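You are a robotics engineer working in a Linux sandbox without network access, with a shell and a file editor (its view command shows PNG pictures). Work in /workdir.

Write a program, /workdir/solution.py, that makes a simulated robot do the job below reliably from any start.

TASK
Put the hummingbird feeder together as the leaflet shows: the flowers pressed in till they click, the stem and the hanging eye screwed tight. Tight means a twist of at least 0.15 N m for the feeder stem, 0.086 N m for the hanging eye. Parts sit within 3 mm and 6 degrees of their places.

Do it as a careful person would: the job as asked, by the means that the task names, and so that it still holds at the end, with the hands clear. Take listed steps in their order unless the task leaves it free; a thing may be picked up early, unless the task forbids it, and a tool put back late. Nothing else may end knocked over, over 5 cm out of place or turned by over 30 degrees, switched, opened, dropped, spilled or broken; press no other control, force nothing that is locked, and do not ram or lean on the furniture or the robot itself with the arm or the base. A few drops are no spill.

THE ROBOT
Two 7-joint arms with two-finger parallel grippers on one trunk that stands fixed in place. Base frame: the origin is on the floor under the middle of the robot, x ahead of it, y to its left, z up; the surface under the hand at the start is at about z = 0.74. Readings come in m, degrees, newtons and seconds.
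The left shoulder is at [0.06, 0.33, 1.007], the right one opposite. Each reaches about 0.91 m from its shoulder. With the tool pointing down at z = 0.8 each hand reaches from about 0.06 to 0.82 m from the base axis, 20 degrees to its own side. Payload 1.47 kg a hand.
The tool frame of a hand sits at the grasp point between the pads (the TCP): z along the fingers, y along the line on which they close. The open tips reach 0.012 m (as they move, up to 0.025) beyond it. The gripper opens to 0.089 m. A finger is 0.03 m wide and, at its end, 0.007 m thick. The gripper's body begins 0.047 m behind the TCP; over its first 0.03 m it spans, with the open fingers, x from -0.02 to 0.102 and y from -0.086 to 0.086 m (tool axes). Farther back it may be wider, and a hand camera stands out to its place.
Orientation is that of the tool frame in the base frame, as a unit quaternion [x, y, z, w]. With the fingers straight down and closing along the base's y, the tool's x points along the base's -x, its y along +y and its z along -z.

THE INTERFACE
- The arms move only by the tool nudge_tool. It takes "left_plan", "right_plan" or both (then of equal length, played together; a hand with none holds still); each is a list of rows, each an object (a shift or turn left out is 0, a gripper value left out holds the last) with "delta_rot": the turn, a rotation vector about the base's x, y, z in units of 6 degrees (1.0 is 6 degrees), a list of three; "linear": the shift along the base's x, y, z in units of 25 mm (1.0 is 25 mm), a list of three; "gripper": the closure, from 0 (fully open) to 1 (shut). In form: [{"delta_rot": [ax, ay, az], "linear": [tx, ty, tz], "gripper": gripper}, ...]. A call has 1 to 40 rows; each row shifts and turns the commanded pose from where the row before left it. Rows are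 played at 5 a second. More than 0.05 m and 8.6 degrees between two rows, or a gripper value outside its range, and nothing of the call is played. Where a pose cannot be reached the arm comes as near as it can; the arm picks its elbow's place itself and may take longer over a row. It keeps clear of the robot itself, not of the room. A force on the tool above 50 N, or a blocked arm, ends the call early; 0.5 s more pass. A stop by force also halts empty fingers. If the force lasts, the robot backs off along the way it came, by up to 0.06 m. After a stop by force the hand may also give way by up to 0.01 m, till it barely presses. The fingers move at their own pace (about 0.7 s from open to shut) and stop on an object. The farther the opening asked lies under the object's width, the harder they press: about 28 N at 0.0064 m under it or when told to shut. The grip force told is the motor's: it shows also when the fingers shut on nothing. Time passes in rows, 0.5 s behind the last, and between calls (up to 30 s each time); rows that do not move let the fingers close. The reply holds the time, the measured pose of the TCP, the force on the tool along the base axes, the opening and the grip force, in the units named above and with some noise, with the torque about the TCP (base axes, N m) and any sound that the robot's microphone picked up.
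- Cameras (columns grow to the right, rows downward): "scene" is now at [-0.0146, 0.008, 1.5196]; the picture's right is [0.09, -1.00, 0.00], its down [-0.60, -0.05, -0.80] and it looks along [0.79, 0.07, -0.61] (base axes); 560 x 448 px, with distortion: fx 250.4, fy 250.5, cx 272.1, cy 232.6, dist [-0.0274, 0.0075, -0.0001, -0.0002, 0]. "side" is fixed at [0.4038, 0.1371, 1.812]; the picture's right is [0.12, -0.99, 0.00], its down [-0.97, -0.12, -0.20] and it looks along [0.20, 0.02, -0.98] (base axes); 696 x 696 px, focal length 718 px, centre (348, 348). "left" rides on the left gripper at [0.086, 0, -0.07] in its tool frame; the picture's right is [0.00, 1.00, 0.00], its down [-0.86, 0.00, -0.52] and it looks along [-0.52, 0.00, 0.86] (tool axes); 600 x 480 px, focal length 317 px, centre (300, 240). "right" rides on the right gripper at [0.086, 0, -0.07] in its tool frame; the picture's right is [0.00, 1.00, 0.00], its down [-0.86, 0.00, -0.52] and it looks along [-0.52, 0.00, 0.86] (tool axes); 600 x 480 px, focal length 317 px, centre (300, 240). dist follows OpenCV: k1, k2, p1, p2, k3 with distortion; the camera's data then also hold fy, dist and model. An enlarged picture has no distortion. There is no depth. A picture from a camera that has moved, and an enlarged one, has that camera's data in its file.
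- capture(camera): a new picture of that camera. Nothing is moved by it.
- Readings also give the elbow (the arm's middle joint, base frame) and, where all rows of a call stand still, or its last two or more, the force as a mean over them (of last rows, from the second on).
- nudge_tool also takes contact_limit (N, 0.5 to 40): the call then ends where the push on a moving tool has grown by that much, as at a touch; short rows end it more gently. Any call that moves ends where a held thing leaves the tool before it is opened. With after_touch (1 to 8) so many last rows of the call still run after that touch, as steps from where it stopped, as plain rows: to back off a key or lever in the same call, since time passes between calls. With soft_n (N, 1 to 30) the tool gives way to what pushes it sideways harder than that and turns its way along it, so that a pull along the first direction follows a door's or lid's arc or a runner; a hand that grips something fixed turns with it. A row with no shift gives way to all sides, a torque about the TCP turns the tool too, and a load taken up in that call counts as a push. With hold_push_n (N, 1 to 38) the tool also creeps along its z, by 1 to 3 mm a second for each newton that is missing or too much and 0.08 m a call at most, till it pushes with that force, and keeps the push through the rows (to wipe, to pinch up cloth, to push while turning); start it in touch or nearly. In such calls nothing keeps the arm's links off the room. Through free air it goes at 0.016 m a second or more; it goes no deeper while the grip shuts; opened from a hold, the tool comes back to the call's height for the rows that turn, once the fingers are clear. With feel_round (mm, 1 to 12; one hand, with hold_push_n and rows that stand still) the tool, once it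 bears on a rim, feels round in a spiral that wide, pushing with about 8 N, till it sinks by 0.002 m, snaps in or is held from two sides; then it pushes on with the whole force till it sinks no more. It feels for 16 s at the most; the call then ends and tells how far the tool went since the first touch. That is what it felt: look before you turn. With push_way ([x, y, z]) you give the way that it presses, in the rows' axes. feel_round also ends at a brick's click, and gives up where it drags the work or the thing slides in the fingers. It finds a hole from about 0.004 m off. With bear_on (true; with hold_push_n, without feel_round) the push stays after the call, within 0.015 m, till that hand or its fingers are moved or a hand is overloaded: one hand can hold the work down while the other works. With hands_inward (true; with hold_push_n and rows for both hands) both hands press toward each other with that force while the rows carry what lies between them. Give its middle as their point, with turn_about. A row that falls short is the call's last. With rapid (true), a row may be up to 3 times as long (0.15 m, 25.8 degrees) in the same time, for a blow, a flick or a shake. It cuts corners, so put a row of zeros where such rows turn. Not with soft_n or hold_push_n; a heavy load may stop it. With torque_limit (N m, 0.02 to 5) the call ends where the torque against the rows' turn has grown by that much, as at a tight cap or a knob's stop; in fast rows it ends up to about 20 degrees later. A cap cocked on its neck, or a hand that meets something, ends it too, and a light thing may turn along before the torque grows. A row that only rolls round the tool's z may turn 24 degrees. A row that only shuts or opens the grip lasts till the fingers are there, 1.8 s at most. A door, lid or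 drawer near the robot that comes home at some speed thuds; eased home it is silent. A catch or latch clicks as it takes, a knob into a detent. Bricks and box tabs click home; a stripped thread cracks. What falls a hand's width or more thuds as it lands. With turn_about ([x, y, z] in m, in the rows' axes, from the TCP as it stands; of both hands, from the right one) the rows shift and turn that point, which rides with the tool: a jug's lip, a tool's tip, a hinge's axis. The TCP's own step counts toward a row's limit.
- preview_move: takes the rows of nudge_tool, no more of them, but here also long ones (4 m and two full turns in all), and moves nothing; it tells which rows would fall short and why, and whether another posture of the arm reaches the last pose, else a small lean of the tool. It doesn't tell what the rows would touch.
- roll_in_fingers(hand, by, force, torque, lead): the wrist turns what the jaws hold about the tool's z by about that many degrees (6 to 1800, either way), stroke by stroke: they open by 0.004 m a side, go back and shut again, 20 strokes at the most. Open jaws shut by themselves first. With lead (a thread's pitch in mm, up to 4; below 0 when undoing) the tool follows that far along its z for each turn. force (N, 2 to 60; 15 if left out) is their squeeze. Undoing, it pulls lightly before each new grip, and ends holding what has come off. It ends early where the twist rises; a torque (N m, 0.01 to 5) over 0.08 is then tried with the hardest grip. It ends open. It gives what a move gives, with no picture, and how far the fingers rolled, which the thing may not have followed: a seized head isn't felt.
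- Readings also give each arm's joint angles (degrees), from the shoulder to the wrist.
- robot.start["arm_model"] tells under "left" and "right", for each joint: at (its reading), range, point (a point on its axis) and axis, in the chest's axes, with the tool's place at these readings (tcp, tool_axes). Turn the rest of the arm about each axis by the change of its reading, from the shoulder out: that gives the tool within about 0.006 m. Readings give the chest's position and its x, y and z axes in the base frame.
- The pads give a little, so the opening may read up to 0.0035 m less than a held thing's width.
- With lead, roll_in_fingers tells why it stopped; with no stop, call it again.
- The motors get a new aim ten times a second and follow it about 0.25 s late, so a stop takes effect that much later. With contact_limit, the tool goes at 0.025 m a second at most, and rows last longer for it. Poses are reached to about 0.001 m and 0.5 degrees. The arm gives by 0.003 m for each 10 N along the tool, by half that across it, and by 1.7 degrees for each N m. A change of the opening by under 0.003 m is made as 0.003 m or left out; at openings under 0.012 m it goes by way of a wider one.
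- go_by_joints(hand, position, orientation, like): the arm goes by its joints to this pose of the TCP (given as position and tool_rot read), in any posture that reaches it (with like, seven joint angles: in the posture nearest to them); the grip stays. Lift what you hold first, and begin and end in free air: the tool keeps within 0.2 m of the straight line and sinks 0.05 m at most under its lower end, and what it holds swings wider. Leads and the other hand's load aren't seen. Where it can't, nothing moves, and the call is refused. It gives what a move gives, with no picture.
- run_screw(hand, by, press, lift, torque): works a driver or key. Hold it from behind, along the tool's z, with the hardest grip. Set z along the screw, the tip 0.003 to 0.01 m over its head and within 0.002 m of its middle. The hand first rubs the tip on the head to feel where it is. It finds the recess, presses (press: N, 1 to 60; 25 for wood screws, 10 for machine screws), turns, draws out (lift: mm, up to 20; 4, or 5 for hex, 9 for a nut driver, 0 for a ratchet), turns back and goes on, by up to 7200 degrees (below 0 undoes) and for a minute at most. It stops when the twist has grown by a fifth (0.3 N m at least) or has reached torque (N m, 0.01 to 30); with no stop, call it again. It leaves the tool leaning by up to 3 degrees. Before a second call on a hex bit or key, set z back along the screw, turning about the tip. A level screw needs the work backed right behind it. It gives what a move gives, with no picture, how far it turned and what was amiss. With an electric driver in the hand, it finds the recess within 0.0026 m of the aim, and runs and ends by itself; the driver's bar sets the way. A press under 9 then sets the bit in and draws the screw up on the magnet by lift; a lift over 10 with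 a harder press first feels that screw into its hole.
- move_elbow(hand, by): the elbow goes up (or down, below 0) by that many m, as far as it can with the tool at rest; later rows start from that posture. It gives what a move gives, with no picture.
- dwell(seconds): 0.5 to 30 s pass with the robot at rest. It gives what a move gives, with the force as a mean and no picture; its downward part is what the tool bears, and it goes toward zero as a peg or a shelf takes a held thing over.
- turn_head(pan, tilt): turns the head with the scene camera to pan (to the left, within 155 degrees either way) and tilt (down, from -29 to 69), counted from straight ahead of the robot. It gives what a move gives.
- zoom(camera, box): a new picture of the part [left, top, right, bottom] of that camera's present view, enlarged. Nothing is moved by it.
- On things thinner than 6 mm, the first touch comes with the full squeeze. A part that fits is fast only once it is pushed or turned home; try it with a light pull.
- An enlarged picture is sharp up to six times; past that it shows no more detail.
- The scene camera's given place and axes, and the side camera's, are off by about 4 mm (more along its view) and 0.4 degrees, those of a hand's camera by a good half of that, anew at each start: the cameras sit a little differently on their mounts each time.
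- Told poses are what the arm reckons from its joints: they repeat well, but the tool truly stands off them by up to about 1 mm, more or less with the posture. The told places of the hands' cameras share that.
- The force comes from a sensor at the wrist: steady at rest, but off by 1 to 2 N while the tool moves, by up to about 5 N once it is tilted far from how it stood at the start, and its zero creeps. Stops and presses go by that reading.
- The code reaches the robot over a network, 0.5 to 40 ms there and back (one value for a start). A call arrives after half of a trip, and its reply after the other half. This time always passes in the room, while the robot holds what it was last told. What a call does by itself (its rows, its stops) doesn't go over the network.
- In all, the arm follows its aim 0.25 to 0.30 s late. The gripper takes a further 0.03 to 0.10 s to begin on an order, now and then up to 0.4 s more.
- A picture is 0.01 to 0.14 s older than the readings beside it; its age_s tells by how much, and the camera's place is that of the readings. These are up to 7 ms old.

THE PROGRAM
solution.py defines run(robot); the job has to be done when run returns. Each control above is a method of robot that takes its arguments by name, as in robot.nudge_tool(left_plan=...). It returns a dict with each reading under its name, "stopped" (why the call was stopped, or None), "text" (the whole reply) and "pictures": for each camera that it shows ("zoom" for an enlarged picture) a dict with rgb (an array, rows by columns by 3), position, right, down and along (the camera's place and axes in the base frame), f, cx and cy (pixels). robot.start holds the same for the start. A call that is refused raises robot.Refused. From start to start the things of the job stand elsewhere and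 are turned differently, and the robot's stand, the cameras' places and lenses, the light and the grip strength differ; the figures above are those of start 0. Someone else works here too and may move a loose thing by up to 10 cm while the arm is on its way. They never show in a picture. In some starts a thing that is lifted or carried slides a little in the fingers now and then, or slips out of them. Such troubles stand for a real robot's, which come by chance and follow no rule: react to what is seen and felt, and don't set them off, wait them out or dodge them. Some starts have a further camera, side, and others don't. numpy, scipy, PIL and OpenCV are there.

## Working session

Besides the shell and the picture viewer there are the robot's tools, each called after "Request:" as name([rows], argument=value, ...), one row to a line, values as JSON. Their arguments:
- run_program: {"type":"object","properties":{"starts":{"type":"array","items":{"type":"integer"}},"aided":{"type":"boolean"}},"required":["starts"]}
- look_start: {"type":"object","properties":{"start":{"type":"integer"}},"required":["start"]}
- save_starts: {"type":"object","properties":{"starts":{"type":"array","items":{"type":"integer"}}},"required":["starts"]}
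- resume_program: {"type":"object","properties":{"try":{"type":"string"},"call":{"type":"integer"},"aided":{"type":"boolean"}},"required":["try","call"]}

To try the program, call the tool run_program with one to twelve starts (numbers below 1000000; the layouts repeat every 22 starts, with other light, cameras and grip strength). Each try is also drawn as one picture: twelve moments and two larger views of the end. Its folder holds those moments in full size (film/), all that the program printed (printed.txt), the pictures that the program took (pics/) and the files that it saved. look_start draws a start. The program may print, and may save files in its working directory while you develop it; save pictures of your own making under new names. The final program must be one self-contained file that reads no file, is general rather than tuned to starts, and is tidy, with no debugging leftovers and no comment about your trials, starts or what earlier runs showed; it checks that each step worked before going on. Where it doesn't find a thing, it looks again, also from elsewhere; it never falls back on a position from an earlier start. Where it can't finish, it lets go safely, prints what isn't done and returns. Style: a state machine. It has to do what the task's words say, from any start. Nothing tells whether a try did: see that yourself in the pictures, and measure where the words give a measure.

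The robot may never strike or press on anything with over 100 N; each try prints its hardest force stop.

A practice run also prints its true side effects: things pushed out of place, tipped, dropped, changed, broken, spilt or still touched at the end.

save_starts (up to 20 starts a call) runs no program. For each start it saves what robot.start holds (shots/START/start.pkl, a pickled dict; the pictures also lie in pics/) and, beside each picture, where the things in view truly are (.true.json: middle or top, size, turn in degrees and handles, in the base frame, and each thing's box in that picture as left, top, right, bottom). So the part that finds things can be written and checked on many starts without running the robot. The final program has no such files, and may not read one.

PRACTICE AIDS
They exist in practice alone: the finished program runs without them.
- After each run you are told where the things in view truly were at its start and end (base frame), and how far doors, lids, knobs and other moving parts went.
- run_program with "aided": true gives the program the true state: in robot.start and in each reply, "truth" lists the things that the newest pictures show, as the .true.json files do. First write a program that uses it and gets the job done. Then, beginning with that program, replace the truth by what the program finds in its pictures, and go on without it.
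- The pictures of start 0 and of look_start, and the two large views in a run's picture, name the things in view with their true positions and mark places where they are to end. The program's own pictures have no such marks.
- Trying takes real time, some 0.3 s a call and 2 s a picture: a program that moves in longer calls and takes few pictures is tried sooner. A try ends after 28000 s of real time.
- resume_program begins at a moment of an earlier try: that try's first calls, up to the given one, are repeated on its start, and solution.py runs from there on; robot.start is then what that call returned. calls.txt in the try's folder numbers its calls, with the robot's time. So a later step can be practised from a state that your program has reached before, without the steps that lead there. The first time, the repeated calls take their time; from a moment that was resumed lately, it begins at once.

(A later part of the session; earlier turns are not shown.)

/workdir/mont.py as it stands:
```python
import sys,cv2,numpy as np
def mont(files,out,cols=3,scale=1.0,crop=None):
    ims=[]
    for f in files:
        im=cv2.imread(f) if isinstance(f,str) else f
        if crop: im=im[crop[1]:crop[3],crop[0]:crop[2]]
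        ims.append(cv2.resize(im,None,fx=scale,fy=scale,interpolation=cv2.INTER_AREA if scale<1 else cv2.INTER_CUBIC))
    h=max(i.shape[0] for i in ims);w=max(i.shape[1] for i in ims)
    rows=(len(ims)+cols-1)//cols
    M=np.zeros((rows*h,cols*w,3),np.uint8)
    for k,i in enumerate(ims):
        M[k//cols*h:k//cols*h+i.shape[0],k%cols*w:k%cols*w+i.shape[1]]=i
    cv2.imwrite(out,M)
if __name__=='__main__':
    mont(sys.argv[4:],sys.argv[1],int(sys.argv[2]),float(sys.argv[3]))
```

View /workdir/v/a.png

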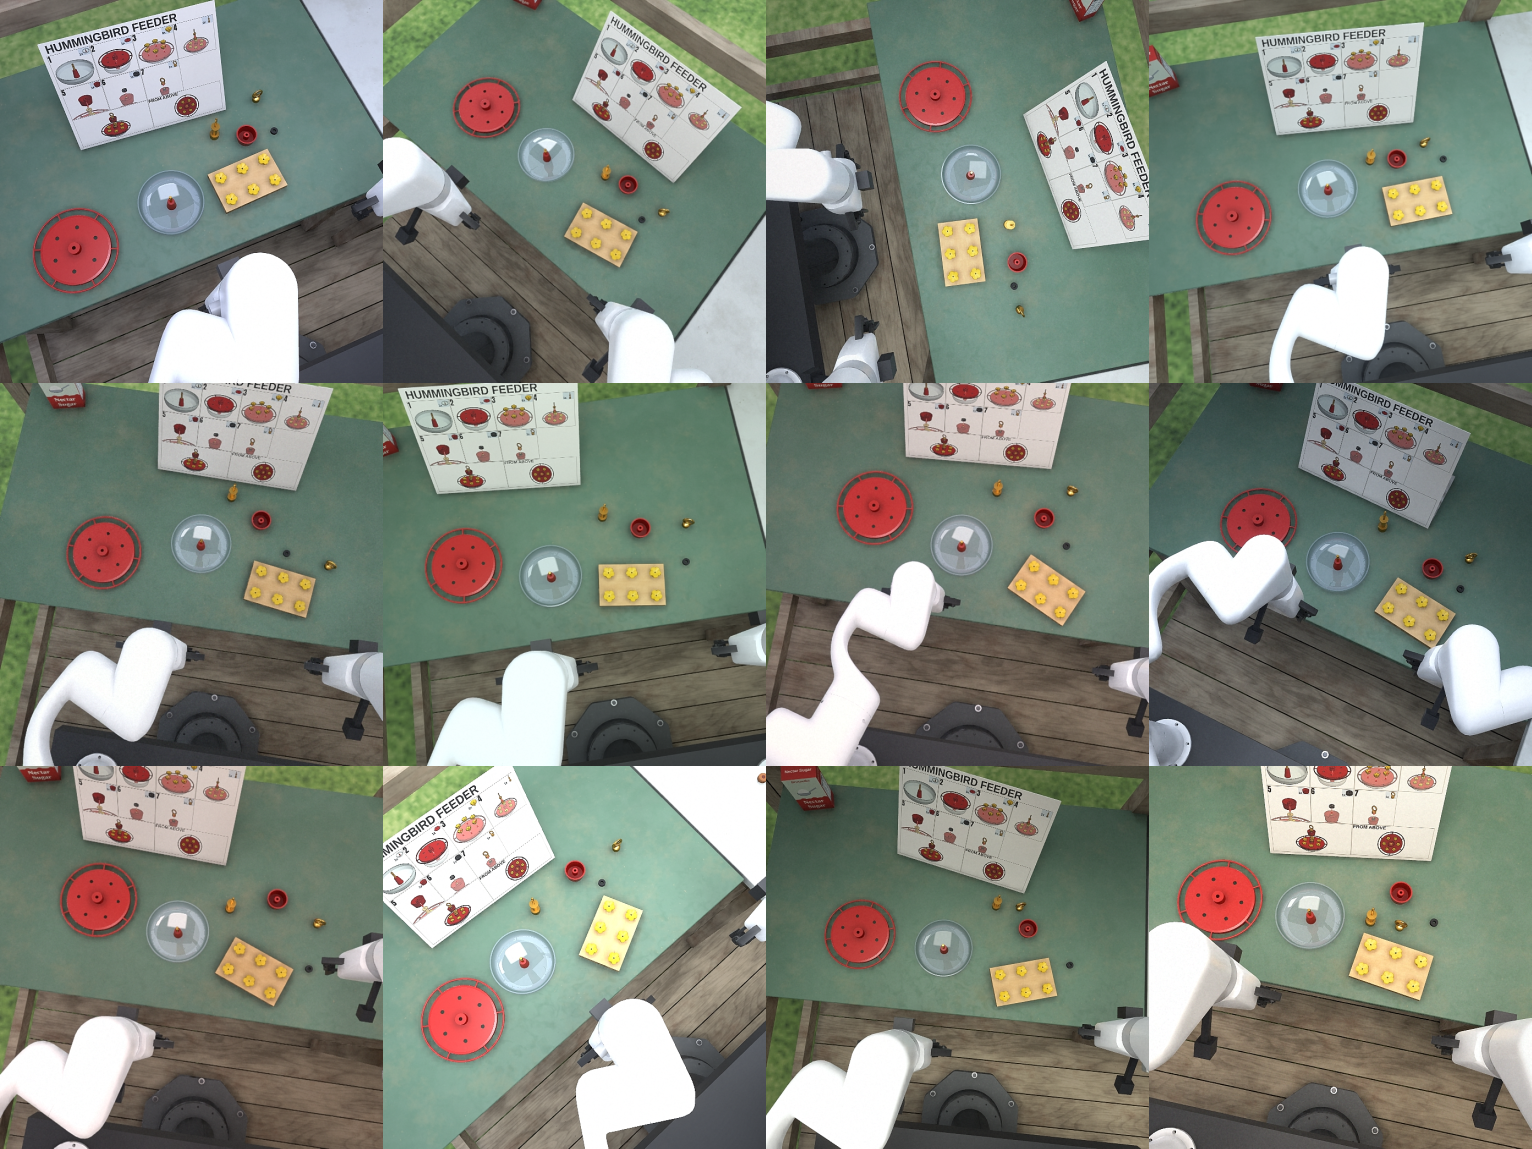

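View /workdir/v/b.png

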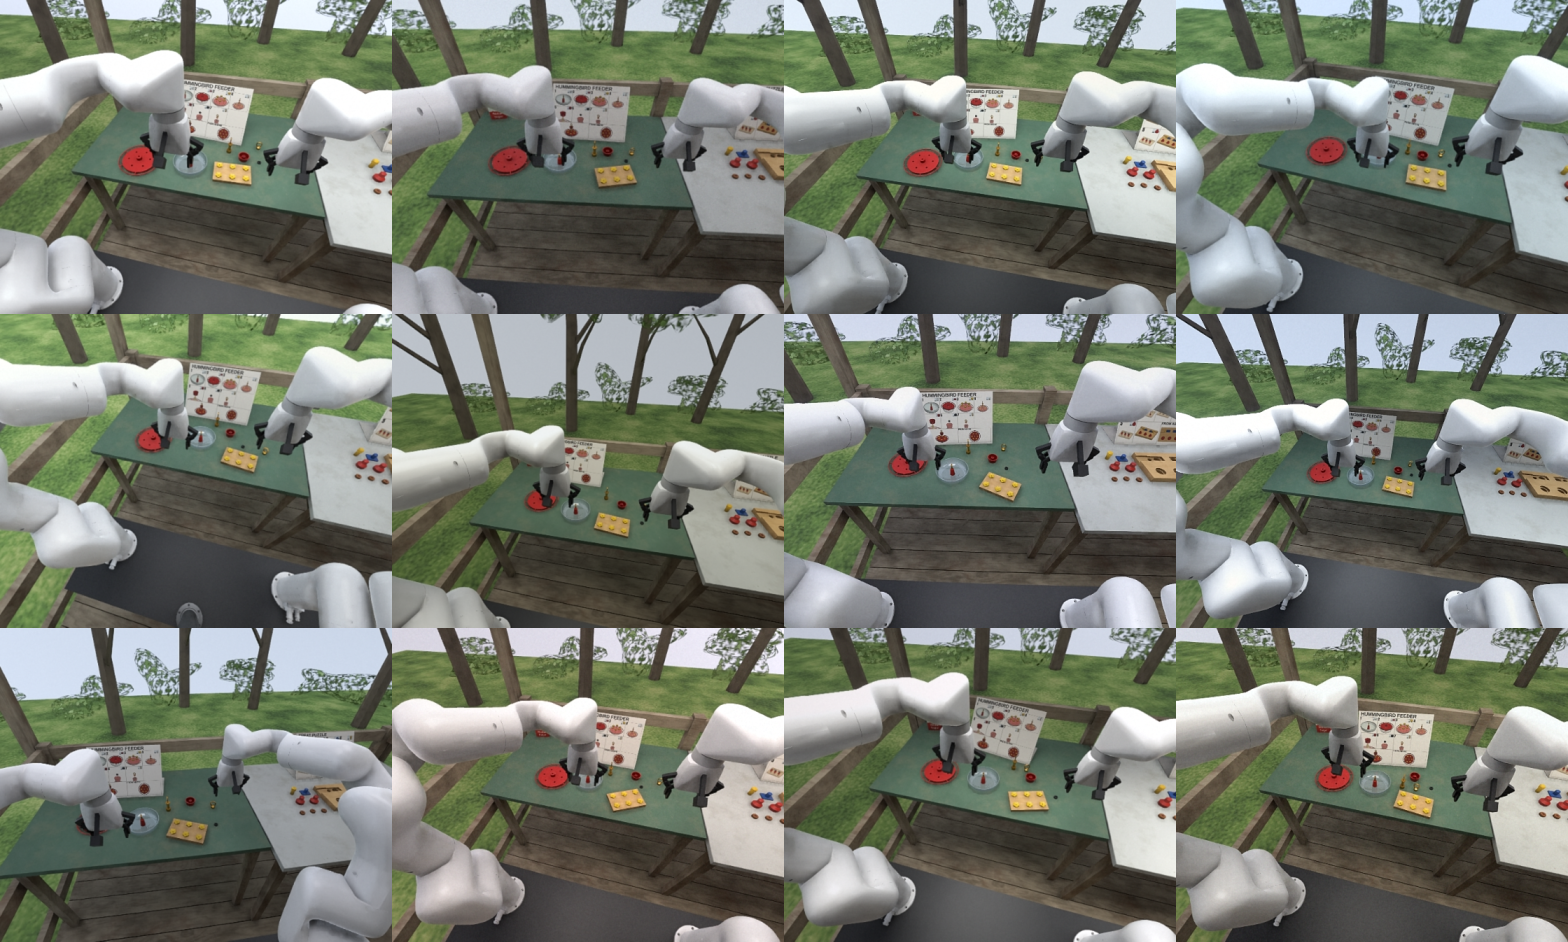

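```bash
cd /workdir; cat > solution.py <<'E'
import numpy as np, cv2
def proj(p,X):
    d=np.array(X)-np.array(p['position'])
    z=d@np.array(p['along'])
    return p['cx']+p['f']*(d@np.array(p['right']))/z, p['cy']+p['f']*(d@np.array(p['down']))/z
def run(robot):
    print(robot.start.get('truth'))
    r=robot.zoom(camera='side',box=[60,0,430,290]); print(r['text']); print({k:(v if k!='rgb' else v.shape) for k,v in r['pictures']['zoom'].items()})
    for b in ([80,70,200,190],[160,50,280,170],[230,30,350,150],[300,10,420,130],[100,130,220,250],[170,110,290,230],[240,90,360,210],[150,170,270,290],[280,130,400,250]):
        robot.zoom(camera='side',box=b)
E
```

```text
(no output)
```

Request:
run_program(starts=[1], aided=true)

```text
start 1: the program ran to its end; ended at 0 s after 10 calls; force stops 0; side effects: none; picture: runs/003_start1/film.png
truly, at the start (base frame, m): feeder basin middle [0.651, 0.167, 0.778], turned -84.0 degrees; feeder cover middle [0.633, 0.433, 0.755], turned -81.0 degrees; ant moat middle [0.756, -0.095, 0.753], turned -93.0 degrees; moat seal middle [0.745, -0.177, 0.744], turned -88.0 degrees; feeder flower middle [0.603, 0.018, 0.757], turned -87.0 degrees; feeder flower middle [0.606, -0.046, 0.757], turned -87.0 degrees; feeder flower middle [0.609, -0.11, 0.757], turned -87.0 degrees; feeder flower middle [0.667, 0.021, 0.757], turned -87.0 degrees; feeder flower middle [0.67, -0.043, 0.757], turned -87.0 degrees; feeder flower middle [0.673, -0.107, 0.757], turned -87.0 degrees; feeder stem middle [0.795, -0.016, 0.791], turned -99.0 degrees; hanging eye middle [0.856, -0.172, 0.764], turned -86.0 degrees; flower block middle [0.638, -0.044, 0.749], turned -87.0 degrees
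truly, at the end (base frame, m): feeder basin middle [0.651, 0.167, 0.778], turned -84.0 degrees; feeder cover middle [0.633, 0.433, 0.755], turned -81.0 degrees; ant moat middle [0.756, -0.095, 0.753], turned -93.0 degrees; moat seal middle [0.745, -0.177, 0.744], turned -88.0 degrees; feeder flower middle [0.603, 0.018, 0.757], turned -87.0 degrees; feeder flower middle [0.606, -0.046, 0.757], turned -87.0 degrees; feeder flower middle [0.609, -0.11, 0.757], turned -87.0 degrees; feeder flower middle [0.667, 0.021, 0.757], turned -87.0 degrees; feeder flower middle [0.67, -0.043, 0.757], turned -87.0 degrees; feeder flower middle [0.673, -0.107, 0.757], turned -87.0 degrees; feeder stem middle [0.795, -0.016, 0.791], turned -99.0 degrees; hanging eye middle [0.856, -0.172, 0.764], turned -86.0 degrees; flower block middle [0.638, -0.044, 0.749], turned -87.0 degrees
[{'name': 'feeder basin', 'centre': [0.651, 0.167, 0.778], 'size': [0.17, 0.17, 0.077], 'yaw': -84.0, 'tilt': 0, 'foot_top_z': [0.74, 0.817]}, {'name': 'feeder cover', 'centre': [0.633, 0.433, 0.755], 'size': [0.219, 0.219, 0.03], 'yaw': -81.0, 'tilt': 0, 'foot_top_z': [0.74, 0.77]}, {'name': 'ant moat', 'centre': [0.756, -0.095, 0.753], 'size': [0.056, 0.056, 0.026], 'yaw': -93.0, 'tilt': 0, 'foot_top_z': [0.74, 0.766]}, {'name': 'moat seal', 'centre': [0.745, -0.177, 0.744], 'size': [0.02, 0.02, 0.008], 'yaw': -88.0, 'tilt': 0, 'foot_top_z': [0.74, 0.748]}, {'name': 'feeder flower', 'centre': [0.603, 0.018, 0.757], 'size': [0.03, 0.03, 0.022], 'yaw': -87.0, 'tilt': 0, 'foot_top_z': [0.746, 0.768]}, {'name': 'feeder flower', 'centre': [0.606, -0.046, 0.757], 'size': [0.03, 0.03, 0.022], 'yaw': -87.0, 'tilt': 0, 'foot_top_z': [0.746, 0.768]}, {'name': 'feeder flower', 'centre': [0.609, -0.11, 0.757], 'size':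 [0.03, 0.03, 0.022], 'yaw': -87.0, 'tilt': 0, 'foot_top_z': [0.746, 0.768]}, {'name': 'feeder flower', 'centre': [0.667, 0.021, 0.757], 'size': [0.03, 0.03, 0.022], 'yaw': -87.0, 'tilt': 0, 'foot_top_z': [0.746, 0.768]}, {'name': 'feeder flower', 'centre': [0.67, -0.043, 0.757], 'size': [0.03, 0.03, 0.022], 'yaw': -87.0, 'tilt': 0, 'foot_top_z': [0.746, 0.768]}, {'name': 'feeder flower', 'centre': [0.673, -0.107, 0.757], 'size': [0.03, 0.03, 0.022], 'yaw': -87.0, 'tilt': 0, 'foot_top_z': [0.746, 0.768]}, {'name': 'feeder stem', 'centre': [0.795, -0.016, 0.791], 'size': [0.026, 0.026, 0.102], 'yaw': -99.0, 'tilt': 0, 'foot_top_z': [0.74, 0.842]}, {'name': 'hanging eye', 'centre': [0.856, -0.172, 0.764], 'size': [0.036, 0.022, 0.049], 'yaw': -86.0, 'tilt': 0, 'foot_top_z': [0.74, 0.789]}, {'name': 'flower block', 'centre': [0.638, -0.044, 0.749], 'size': [0.18, 0.115, 0.018], 'yaw': -87.0, 'tilt': 0, 'foot_top_z': [0.74, 0.758]}]
1.88 times; it has an f, cx and cy of its own
{'position': array([0.354 , 0.2354, 1.8009]), 'right': array([-0.3766, -0.9264,  0.    ]), 'down': array([-0.882 ,  0.3585, -0.3058]), 'along': array([ 0.2833, -0.1152, -0.9521]), 'f': 1421.3, 'cx': 541.8, 'cy': 654.6, 'age_s': 0.097, 'rgb': (696, 696, 3)}
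```

```bash
cd /workdir; ls runs/003_start1 runs/003_start1/pics; python3 mont.py v/a.png 3 0.7 $(ls runs/003_start1/pics/*zoom.png | tail -9)
```

```text
runs/003_start1:
calls.txt
film
film.png
pics
printed.txt
solution.py

runs/003_start1/pics:
000_left.json
000_left.png
000_right.json
000_right.png
000_scene.json
000_scene.png
000_side.json
000_side.png
001_zoom.json
001_zoom.png
002_zoom.json
002_zoom.png
003_zoom.json
003_zoom.png
004_zoom.json
004_zoom.png
005_zoom.json
005_zoom.png
006_zoom.json
006_zoom.png
007_zoom.json
007_zoom.png
008_zoom.json
008_zoom.png
009_zoom.json
009_zoom.png
010_zoom.json
010_zoom.png
```

View /workdir/v/a.png

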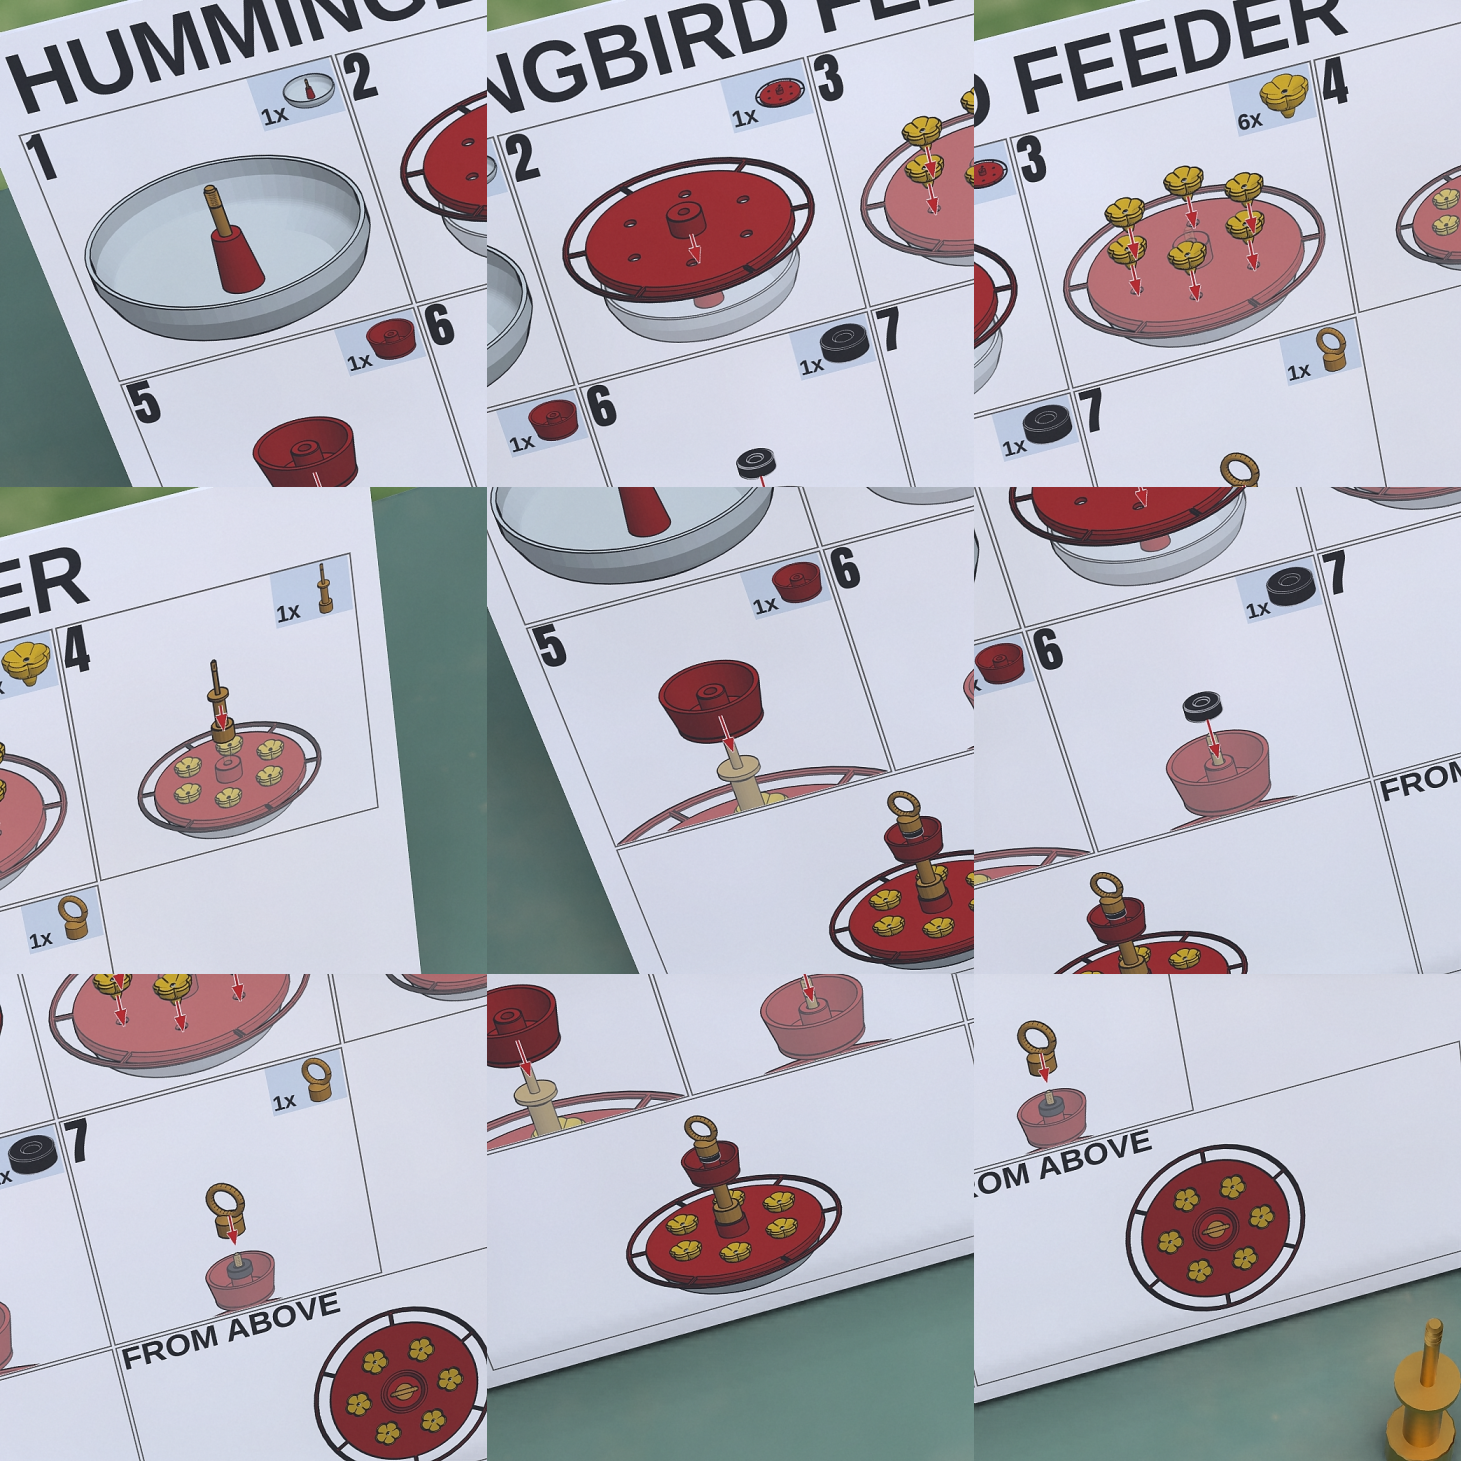

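```bash
cd /workdir; mkdir -p dev; cat > dev/base.py <<'E'
import numpy as np, cv2, pickle, time
from scipy.spatial.transform import Rotation as Rot
UP=np.array([0,0,1.])
def rz(d): return Rot.from_euler('z',d,degrees=True).as_matrix()
def ry(d): return Rot.from_euler('y',d,degrees=True).as_matrix()
def rx(d): return Rot.from_euler('x',d,degrees=True).as_matrix()
def down(yaw,tilt=0,heading=None):
    """tool x (camera side) toward yaw; fingers lean toward heading by tilt"""
    if heading is None: heading=yaw
    return rz(heading)@ry(-tilt)@rz(yaw-heading)@np.diag([1.,-1,-1])
def proj(p,X):
    d=np.array(X)-np.array(p['position'])
    z=d@np.array(p['along'])
    return np.stack([p['cx']+p['f']*(d@np.array(p['right']))/z, p['cy']+p['f']*(d@np.array(p['down']))/z],-1)
class B:
    def __init__(s,robot):
        s.r=robot; s.last=dict(robot.start); s.truth=robot.start.get('truth'); s.log=[]
    def call(s,name,**k):
        r=getattr(s.r,name)(**k)
        s.last.update({a:b for a,b in r.items()})
        if r.get('truth'): s.truth=r['truth']
        return r
    def pos(s,h): return np.array(s.last[h+'_position'])
    def rot(s,h): return Rot.from_quat(s.last[h+'_tool_rot']).as_matrix()
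    def rows(s,h,rows,**k):
        return s.call('nudge_tool',**{h+'_plan':rows},**k)
    def step(s,h,d=(0,0,0),w=(0,0,0),grip=None,n=None,v=0.03,wv=7,still=0,**k):
        d=np.array(d,float);w=np.array(w,float)
        if n is None: n=max(1,int(np.ceil(max(np.linalg.norm(d)/v,np.linalg.norm(w)/wv))))
        row={'linear':list(map(float,d/n/0.025)),'delta_rot':list(map(float,w/n/6))}
        if grip is not None: row['gripper']=float(grip)
        rows=[row]*n+[{'linear':[0,0,0]}]*still
        for i in range(0,len(rows),40):
            r=s.rows(h,rows[i:i+40],**k)
            if r['stopped']: print('STOP',r['stopped']); break
        return r
    def move(s,h,p=None,R=None,**k):
        d=np.zeros(3) if p is None else np.array(p)-s.pos(h)
        w=np.zeros(3) if R is None else Rot.from_matrix(R@s.rot(h).T).as_rotvec(degrees=True)
        return s.step(h,d,w,**k)
    def things(s,name): return [t for t in s.truth if name in t['name']]
    def zoomat(s,cam,pic,X,size):
        u,v=proj(pic,X); z=(np.array(X)-pic['position'])@pic['along']
        H,W=pic['rgb'].shape[:2]
        hh=max(size*pic['f']/z/2,H/12); hw=hh*W/H
        u=np.clip(u,hw,W-hw);v=np.clip(v,hh,H-hh)
        return s.call('zoom',camera=cam,box=[int(round(x)) for x in (u-hw,v-hh,u+hw,v+hh)])['pictures']['zoom']
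    def brief(s,h,tag=''):
        l=s.last
        extra=[x for x in l['text'].split('\n') if not x.startswith(('left_','right_','t:','chest','head'))]
        print(tag,'t',l['t'],'p',l[h+'_position'],'F',l[h+'_contact_force'],'T',l[h+'_torque'],'gap',l[h+'_finger_gap'],l[h+'_grip_force'],extra)
E
cat > dev/e1.py <<'E'
def run(robot):
    b=B(robot); T={t['name']:t for t in b.truth}; fl=b.things('feeder flower')
    r=b.move('right',[0.42,-0.15,0.95],down(180,59,0)); print(r['text'],list(r['pictures']),r.keys())
    r=b.move('right',[0.42,-0.15,0.81],down(180,59,0)); print(r['text'])
    p=b.call('capture',camera='right'); print(p['text'],p.keys());p=p['pictures']['right']
    b.zoomat('right',p,fl[2]['centre'],0.04)
    for n in ('ant moat','hanging eye','moat seal'):
        b.zoomat('right',p,T[n]['centre'],0.05)
    b.zoomat('right',p,T['feeder stem']['centre'],0.11)
    r=b.move('left',[0.42,0.3,0.95],down(180,59,0))
    r=b.move('left',[0.42,0.3,0.80],down(180,59,0)); print(r['text'])
    p=b.call('capture',camera='left')['pictures']['left']
    b.zoomat('left',p,T['feeder basin']['centre'],0.08)
    b.zoomat('left',p,T['feeder basin']['centre'],0.17)
    b.zoomat('left',p,T['feeder cover']['centre'],0.05)
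    b.zoomat('left',p,T['feeder cover']['centre'],0.22)
    b.move('left',[0.42,0.3,0.95])
    b.move('right',[0.42,-0.15,0.95])
    b.move('right',[0.66,-0.33,0.95],down(180+50,59,50))
    r=b.move('right',[0.68,-0.30,0.84],down(180+50,59,50)); print(r['text'])
    p=b.call('capture',camera='right')['pictures']['right']
    for n in ('ant moat','hanging eye','moat seal'):
        b.zoomat('right',p,T[n]['centre'],0.06)
    b.zoomat('right',p,T['feeder stem']['centre'],0.11)
E
cat dev/base.py dev/e1.py > solution.py
```

```text
(no output)
```

Request:
run_program(starts=[1], aided=true)

```text
start 1: the program ran to its end; ended at 16 s after 24 calls; force stops 0; side effects: none; picture: runs/004_start1/film.png
truly, at the start (base frame, m): feeder basin middle [0.651, 0.167, 0.778], turned -84.0 degrees; feeder cover middle [0.633, 0.433, 0.755], turned -81.0 degrees; ant moat middle [0.756, -0.095, 0.753], turned -93.0 degrees; moat seal middle [0.745, -0.177, 0.744], turned -88.0 degrees; feeder flower middle [0.603, 0.018, 0.757], turned -87.0 degrees; feeder flower middle [0.606, -0.046, 0.757], turned -87.0 degrees; feeder flower middle [0.609, -0.11, 0.757], turned -87.0 degrees; feeder flower middle [0.667, 0.021, 0.757], turned -87.0 degrees; feeder flower middle [0.67, -0.043, 0.757], turned -87.0 degrees; feeder flower middle [0.673, -0.107, 0.757], turned -87.0 degrees; feeder stem middle [0.795, -0.016, 0.791], turned -99.0 degrees; hanging eye middle [0.856, -0.172, 0.764], turned -86.0 degrees; flower block middle [0.638, -0.044, 0.749], turned -87.0 degrees
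truly, at the end (base frame, m): feeder basin middle [0.651, 0.167, 0.778], turned -84.0 degrees; feeder cover middle [0.633, 0.433, 0.755], turned -81.0 degrees; ant moat middle [0.756, -0.095, 0.753], turned -93.0 degrees; moat seal middle [0.745, -0.177, 0.744], turned -88.0 degrees; feeder flower middle [0.603, 0.018, 0.757], turned -87.0 degrees; feeder flower middle [0.606, -0.046, 0.757], turned -87.0 degrees; feeder flower middle [0.609, -0.11, 0.757], turned -87.0 degrees; feeder flower middle [0.667, 0.021, 0.757], turned -87.0 degrees; feeder flower middle [0.67, -0.043, 0.757], turned -87.0 degrees; feeder flower middle [0.673, -0.107, 0.757], turned -87.0 degrees; feeder stem middle [0.795, -0.016, 0.791], turned -99.0 degrees; hanging eye middle [0.856, -0.172, 0.764], turned -86.0 degrees; flower block middle [0.638, -0.044, 0.749], turned -87.0 degrees
eft_position: [0.3605, 0.1525, 1.0887]
left_tool_rot: [0.002, 1.0, 0.0, 0.0]
left_contact_force: [0.1, 0.0, -0.1]
left_torque: [0.0, 0.01, 0.0]
left_finger_gap: 0.0887
left_grip_force: 0.1
left_joint angles: [53.3, -26.3, -17.4, 120.8, -7.6, 84.6, -141.8]
left_elbow: [0.0219, 0.4079, 1.292]
right_position: [0.4195, -0.1497, 0.8096]
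right_tool_rot: [-0.003, 0.869, -0.001, 0.495]
right_contact_force: [0.8, 0.1, 0.4]
right_torque: [0.0, 0.11, 0.0]
right_finger_gap: 0.0887
right_grip_force: 0.1
right_joint angles: [60.2, 1.8, -19.5, 159.8, -129.5, 45.9, -16.3]
right_elbow: [0.1039, -0.288, 1.298]
right joints allow a turn about the tool's z of: [190.0, -160.0]
chest position: [0.0002, -0.0001, 1.0071]
chest axes: [[1.0, 0.0, 0.0], [0.0, 1.0, 0.0], [0.0, 0.0, 1.0]]
head pan, tilt: [12.3, 47.3]
taken dict_keys(['stopped', 'text', 'taken', 'truth', 'pictures'])
t: 8.5
left_position: [0.4202, 0.3012, 0.7999]
left_tool_rot: [-0.001, 0.869, 0.0, 0.495]
left_contact_force: [0.2, 0.2, 0.3]
left_torque: [-0.02, 0.05, -0.02]
left_finger_gap: 0.0887
left_grip_force: 0.1
left_joint angles: [78.4, -29.4, -88.6, 171.7, -171.0, 49.8, -36.0]
left_elbow: [0.083, 0.4801, 1.263]
right_position: [0.4195, -0.1497, 0.8098]
right_tool_rot: [-0.003, 0.869, -0.001, 0.495]
right_contact_force: [0.9, 0.0, 0.7]
right_torque: [0.0, 0.16, 0.0]
right_finger_gap: 0.0887
right_grip_force: 0.1
right_joint angles: [60.2, 1.7, -19.5, 159.8, -129.4, 45.8, -16.5]
right_elbow: [0.1039, -0.288, 1.298]
left joints allow a turn about the tool's z of: [160.0, -260.0]
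chest position: [0.0002, -0.0001, 1.0071]
chest axes: [[1.0, 0.0, 0.0], [0.0, 1.0, 0.0], [0.0, 0.0, 1.0]]
head pan, tilt: [12.3, 47.3]
t: 15.8
left_position: [0.42, 0.2993, 0.9504]
left_tool_rot: [-0.001, 0.87, 0.0, 0.492]
left_contact_force: [0.5, 0.3, 0.4]
left_torque: [-0.02, 0.09, -0.04]
left_finger_gap: 0.0887
left_grip_force: 0.1
left_joint angles: [30.0, -50.5, -40.2, 171.6, -125.6, 20.1, -78.1]
left_elbow: [-0.0968, 0.46, 1.224]
right_position: [0.6803, -0.2997, 0.8401]
right_tool_rot: [-0.367, 0.788, 0.205, 0.45]
right_contact_force: [0.4, 0.3, 0.1]
right_torque: [-0.03, 0.04, 0.02]
right_finger_gap: 0.0887
right_grip_force: 0.0
right_joint angles: [130.0, -66.4, -129.9, 80.9, -154.3, -31.7, -101.1]
right_elbow: [0.272, -0.52, 1.0929]
right joints allow a turn about the tool's z of: [310.0, -90.0]
chest position: [0.0002, -0.0001, 1.0071]
chest axes: [[1.0, 0.0, 0.0], [0.0, 1.0, 0.0], [0.0, 0.0, 1.0]]
head pan, tilt: [12.3, 47.3]
```

```bash
cd /workdir; ls runs/004_start1/pics | tr '\n' ' '; head -30 runs/004_start1/printed.txt | cut -c1-700; python3 mont.py v/a.png 4 0.62 $(ls runs/004_start1/pics/*zoom.png)
```

```text
000_left.json 000_left.png 000_right.json 000_right.png 000_scene.json 000_scene.png 000_side.json 000_side.png 003_right.json 003_right.png 004_zoom.json 004_zoom.png 005_zoom.json 005_zoom.png 006_zoom.json 006_zoom.png 007_zoom.json 007_zoom.png 008_zoom.json 008_zoom.png 012_left.json 012_left.png 013_zoom.json 013_zoom.png 014_zoom.json 014_zoom.png 015_zoom.json 015_zoom.png 016_zoom.json 016_zoom.png 022_right.json 022_right.png 023_zoom.json 023_zoom.png 024_zoom.json 024_zoom.png 025_zoom.json 025_zoom.png 026_zoom.json 026_zoom.png t: 2.4
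left_position: [0.3605, 0.1524, 1.0887]
left_tool_rot: [0.002, 1.0, 0.0, -0.001]
left_contact_force: [0.1, 0.1, 0.0]
left_torque: [-0.02, 0.02, 0.0]
left_finger_gap: 0.0887
left_grip_force: 0.1
left_joint angles: [53.3, -26.3, -17.4, 120.8, -7.6, 84.6, -141.8]
left_elbow: [0.022, 0.407, 1.292]
right_position: [0.4198, -0.15, 0.95]
right_tool_rot: [0.001, 0.872, 0.001, 0.49]
right_contact_force: [0.7, 0.2, 0.5]
right_torque: [-0.01, 0.11, -0.03]
right_finger_gap: 0.0887
right_grip_force: 0.1
right_joint angles: [55.6, -31.7, -19.1, 162.9, -102.8, 39.6, -60.4]
right_elbow: [0.011, -0.432, 1.282]
right joints allow a turn about the tool's z of: [240.0, -110.0]
chest position: [0.0002, -0.0001, 1.0071]
chest axes: [[1.0, 0.0, 0.0], [0.0, 1.0, -0.0001], [0.0, 0.0001, 1.0]]
head pan, tilt: [12.3, 47.3] [] dict_keys(['stopped', 'text', 't', 'left_position', 'left_tool_rot', 'left_contact_force', 'left_torque', 'left_finger_gap', 'left_grip_force', 'left_joint angles', 'left_elbow', 'right_position', 'right_tool_rot', 'right_contact_force', 'right_torque', 'right_finger_gap', 'right_grip_force', 'right_joint angles', 'right_elbow', "right joints allow a turn about the tool's z of", 'chest position', 'chest axes', 'head pan, tilt', 'truth', 'pictures'])
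t: 4.0
left_position: [0.3605, 0.1525, 1.0887]
left_tool_rot: [0.002, 1.0, 0.0, 0.0]
left_contact_force: [0.1, 0.0, -0.1]
left_torque: [0.0, 0.01, 0.0]
left_finger_gap: 0.0887
left_grip_force: 0.1
left_joint angles: [53.3, -26.3, -17.4, 120.8, -7.6, 84.6, -141.8]
left_elbow: [0.0219, 0.4079, 1.292]
```

View /workdir/v/a.png

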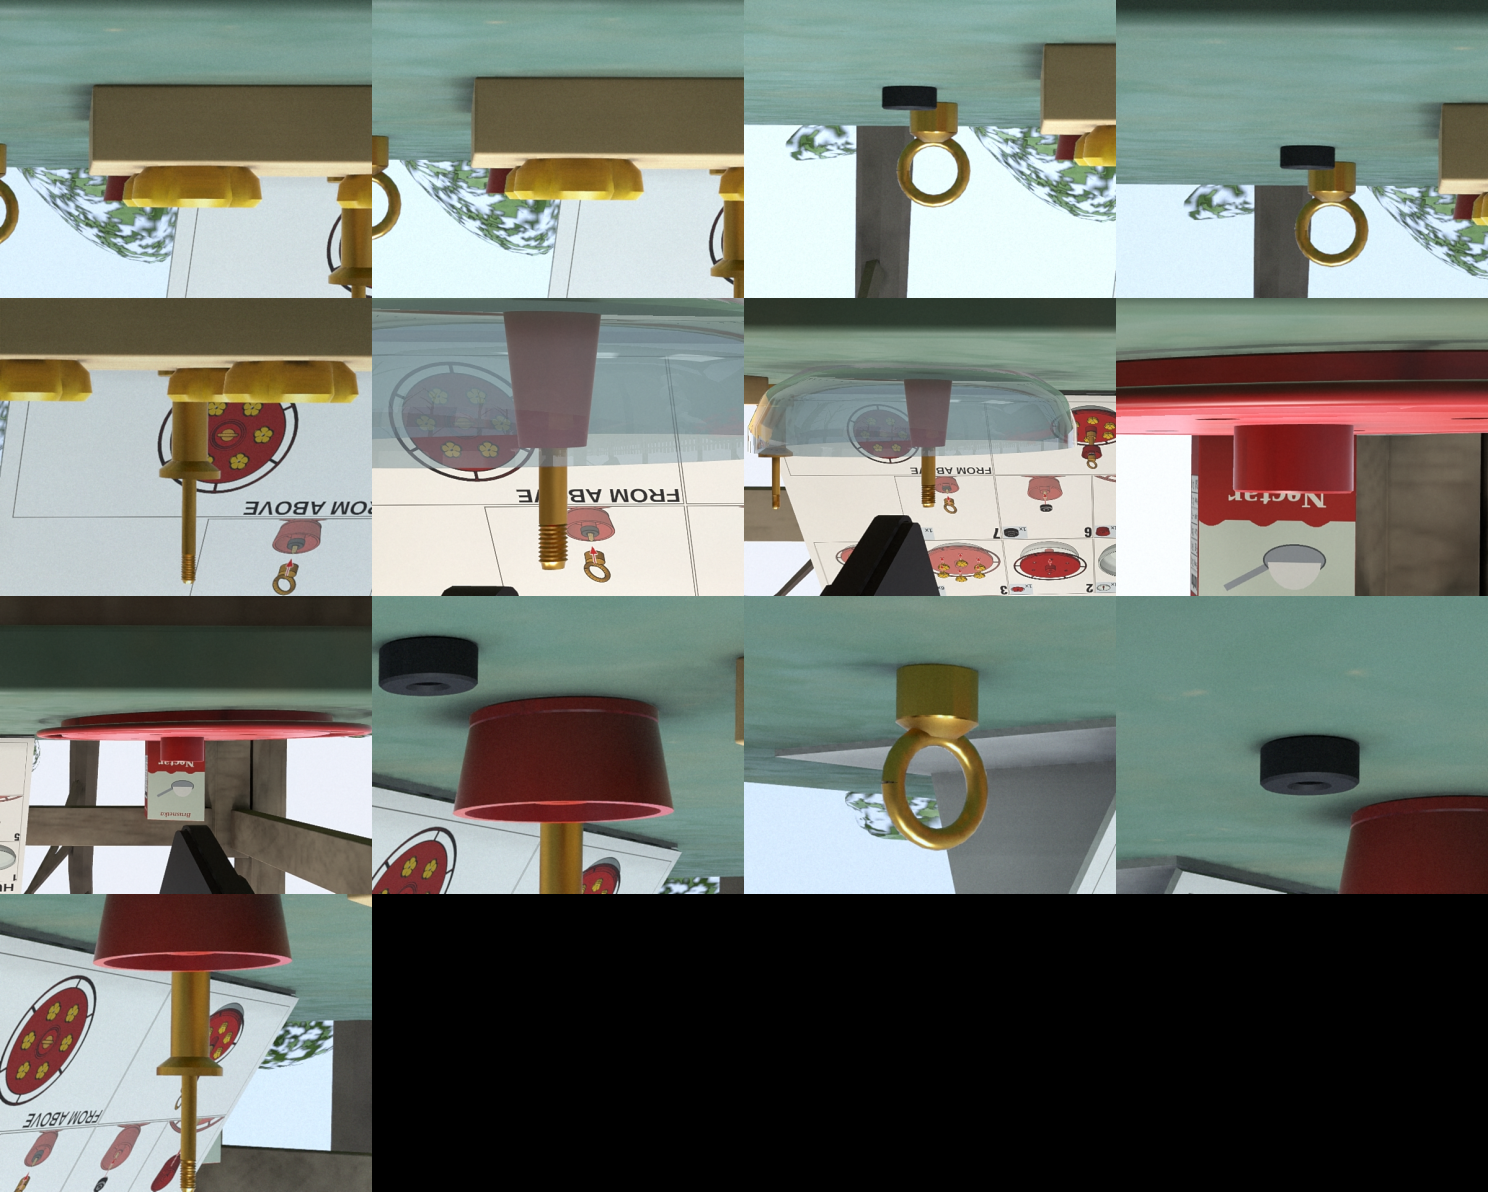

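```bash
cd /workdir; cat > dev/util.py <<'E'
import json,cv2,numpy as np,sys
sys.path.insert(0,'/workdir')
from mont import mont
def load(f):
    f=f.replace('.png','').replace('.json','')
    p=json.load(open(f+'.json'))
    for k in('position','right','down','along'): p[k]=np.array(p[k])
    p['rgb']=cv2.imread(f+'.png')[...,::-1].copy()
    return p
def proj(p,X):
    d=np.array(X)-np.array(p['position'])
    z=d@np.array(p['along'])
    return np.stack([p['cx']+p['f']*(d@np.array(p['right']))/z, p['cy']+p['f']*(d@np.array(p['down']))/z],-1)
def sideview(p,xy,half,z0,z1,res=6,grid=5):
    c=np.array([*xy,0.]);d=c-p['position'];d[2]=0;d/=np.linalg.norm(d);e=np.array([d[1],-d[0],0])
    a=np.arange(-half,half,1/res);z=np.arange(z1,z0,-1/res)
    X=c+a[None,:,None]*e/1000+(0.74+z[:,None,None]/1000)*np.array([0,0,1])
    uv=proj(p,X).astype(np.float32)
    im=cv2.remap(p['rgb'][...,::-1].copy(),uv[...,0],uv[...,1],cv2.INTER_CUBIC)
    o=im.copy()
    for g in range(-200,200,grid):
        x=int((g+half)*res);y=int((z1-g)*res)
        cv2.line(o,(x,0),(x,9999),(255,255,255),1);cv2.line(o,(0,y),(9999,y),(255,255,255),1)
    im=cv2.addWeighted(im,.75,o,.25,0)
    for g in range(-200,200,10):
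        x=int((g+half)*res);y=int((z1-g)*res)
        cv2.putText(im,str(g),(x-8,12),0,.4,(255,0,0),1);cv2.putText(im,str(g),(0,y+4),0,.4,(255,0,0),1)
    return im
def topview(p,xy,z,half,res=6,grid=5):
    a=np.arange(-half,half,1/res)/1000
    X=np.stack(np.broadcast_arrays(xy[0]-a[:,None],xy[1]-a[None,:],z),-1)
    uv=proj(p,X).astype(np.float32)
    im=cv2.remap(p['rgb'][...,::-1].copy(),uv[...,0],uv[...,1],cv2.INTER_CUBIC)
    if grid:
        o=im.copy()
        for g in range(-200,200,grid):
            x=int((g+half)*res)
            cv2.line(o,(x,0),(x,9999),(255,255,255),1);cv2.line(o,(0,x),(9999,x),(255,255,255),1)
        im=cv2.addWeighted(im,.8,o,.2,0)
    return im
E
cat > dev/e2.py <<'E'
def run(robot):
    b=B(robot); T={t['name']:t for t in b.truth}; fl=b.things('feeder flower')
    def look(h,X,size):
        p=b.call('capture',camera=h)['pictures'][h]
        for x,s in zip(X,size): b.zoomat(h,p,x,s)
    c=np.array(T['feeder cover']['centre'])
    b.move('left',c+[0,0,0.12],down(180)); look('left',[c+[0,0,.015],c+[-0.05,0,0]],[0.05,0.07])
    b.step('left',grip=1,still=2); b.brief('left')
    look('left',[b.pos('left')+[0,0,-.01]],[0.05])
    b.step('left',grip=0.7,still=2); b.brief('left')
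    look('left',[b.pos('left')+[0,0,-.01]],[0.05])
    for g in np.arange(0,1.01,.1):
        b.step('left',grip=g); print(g,b.last['left_finger_gap'],b.last['left_grip_force'],b.last['t'])
    b.step('left',grip=0)
    c=np.array(T['feeder basin']['centre'])
    b.move('left',c+[0,0,0.10],down(180)); look('left',[c+[0,0,.03]],[0.05])
    c=np.array(T['feeder stem']['centre'])
    b.move('left',[0.7,0.05,0.90],down(150,15,-30)); look('left',[c,c+[0,0,-.03],T['ant moat']['centre']],[0.11,.06,.07])
    c=np.array(fl[2]['centre'])
    b.move('left',[0.55,0.25,0.95],down(180))
    b.move('right',c+[0,0,0.07],down(180)); look('right',[c+[0,0,.01]],[0.04])
    c=np.array(T['moat seal']['centre'])
    b.move('right',c+[0,0,0.08],down(180)); look('right',[c,T['hanging eye']['centre']],[0.03,.06])
E
cat dev/base.py dev/e2.py > solution.py
cat > t.py <<'E'
from dev.util import *
d='runs/004_start1/pics/'
mont([sideview(load(d+'004_zoom'),(.609,-.11),25,0,40,8),sideview(load(d+'006_zoom'),(.856,-.172),25,-5,55,8),sideview(load(d+'008_zoom'),(.795,-.016),25,25,110,8),sideview(load(d+'013_zoom'),(.651,.167),25,0,85,8),
sideview(load(d+'015_zoom'),(.633,.433),25,-5,40,8),sideview(load(d+'023_zoom'),(.756,-.095),33,-10,40,6),sideview(load(d+'014_zoom'),(.651,.167),100,-10,90,2,10),sideview(load(d+'016_zoom'),(.633,.433),120,-10,90,1.66,10)],'v/a.png',4)
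E
python3 t.py
```

```text
(no output)
```

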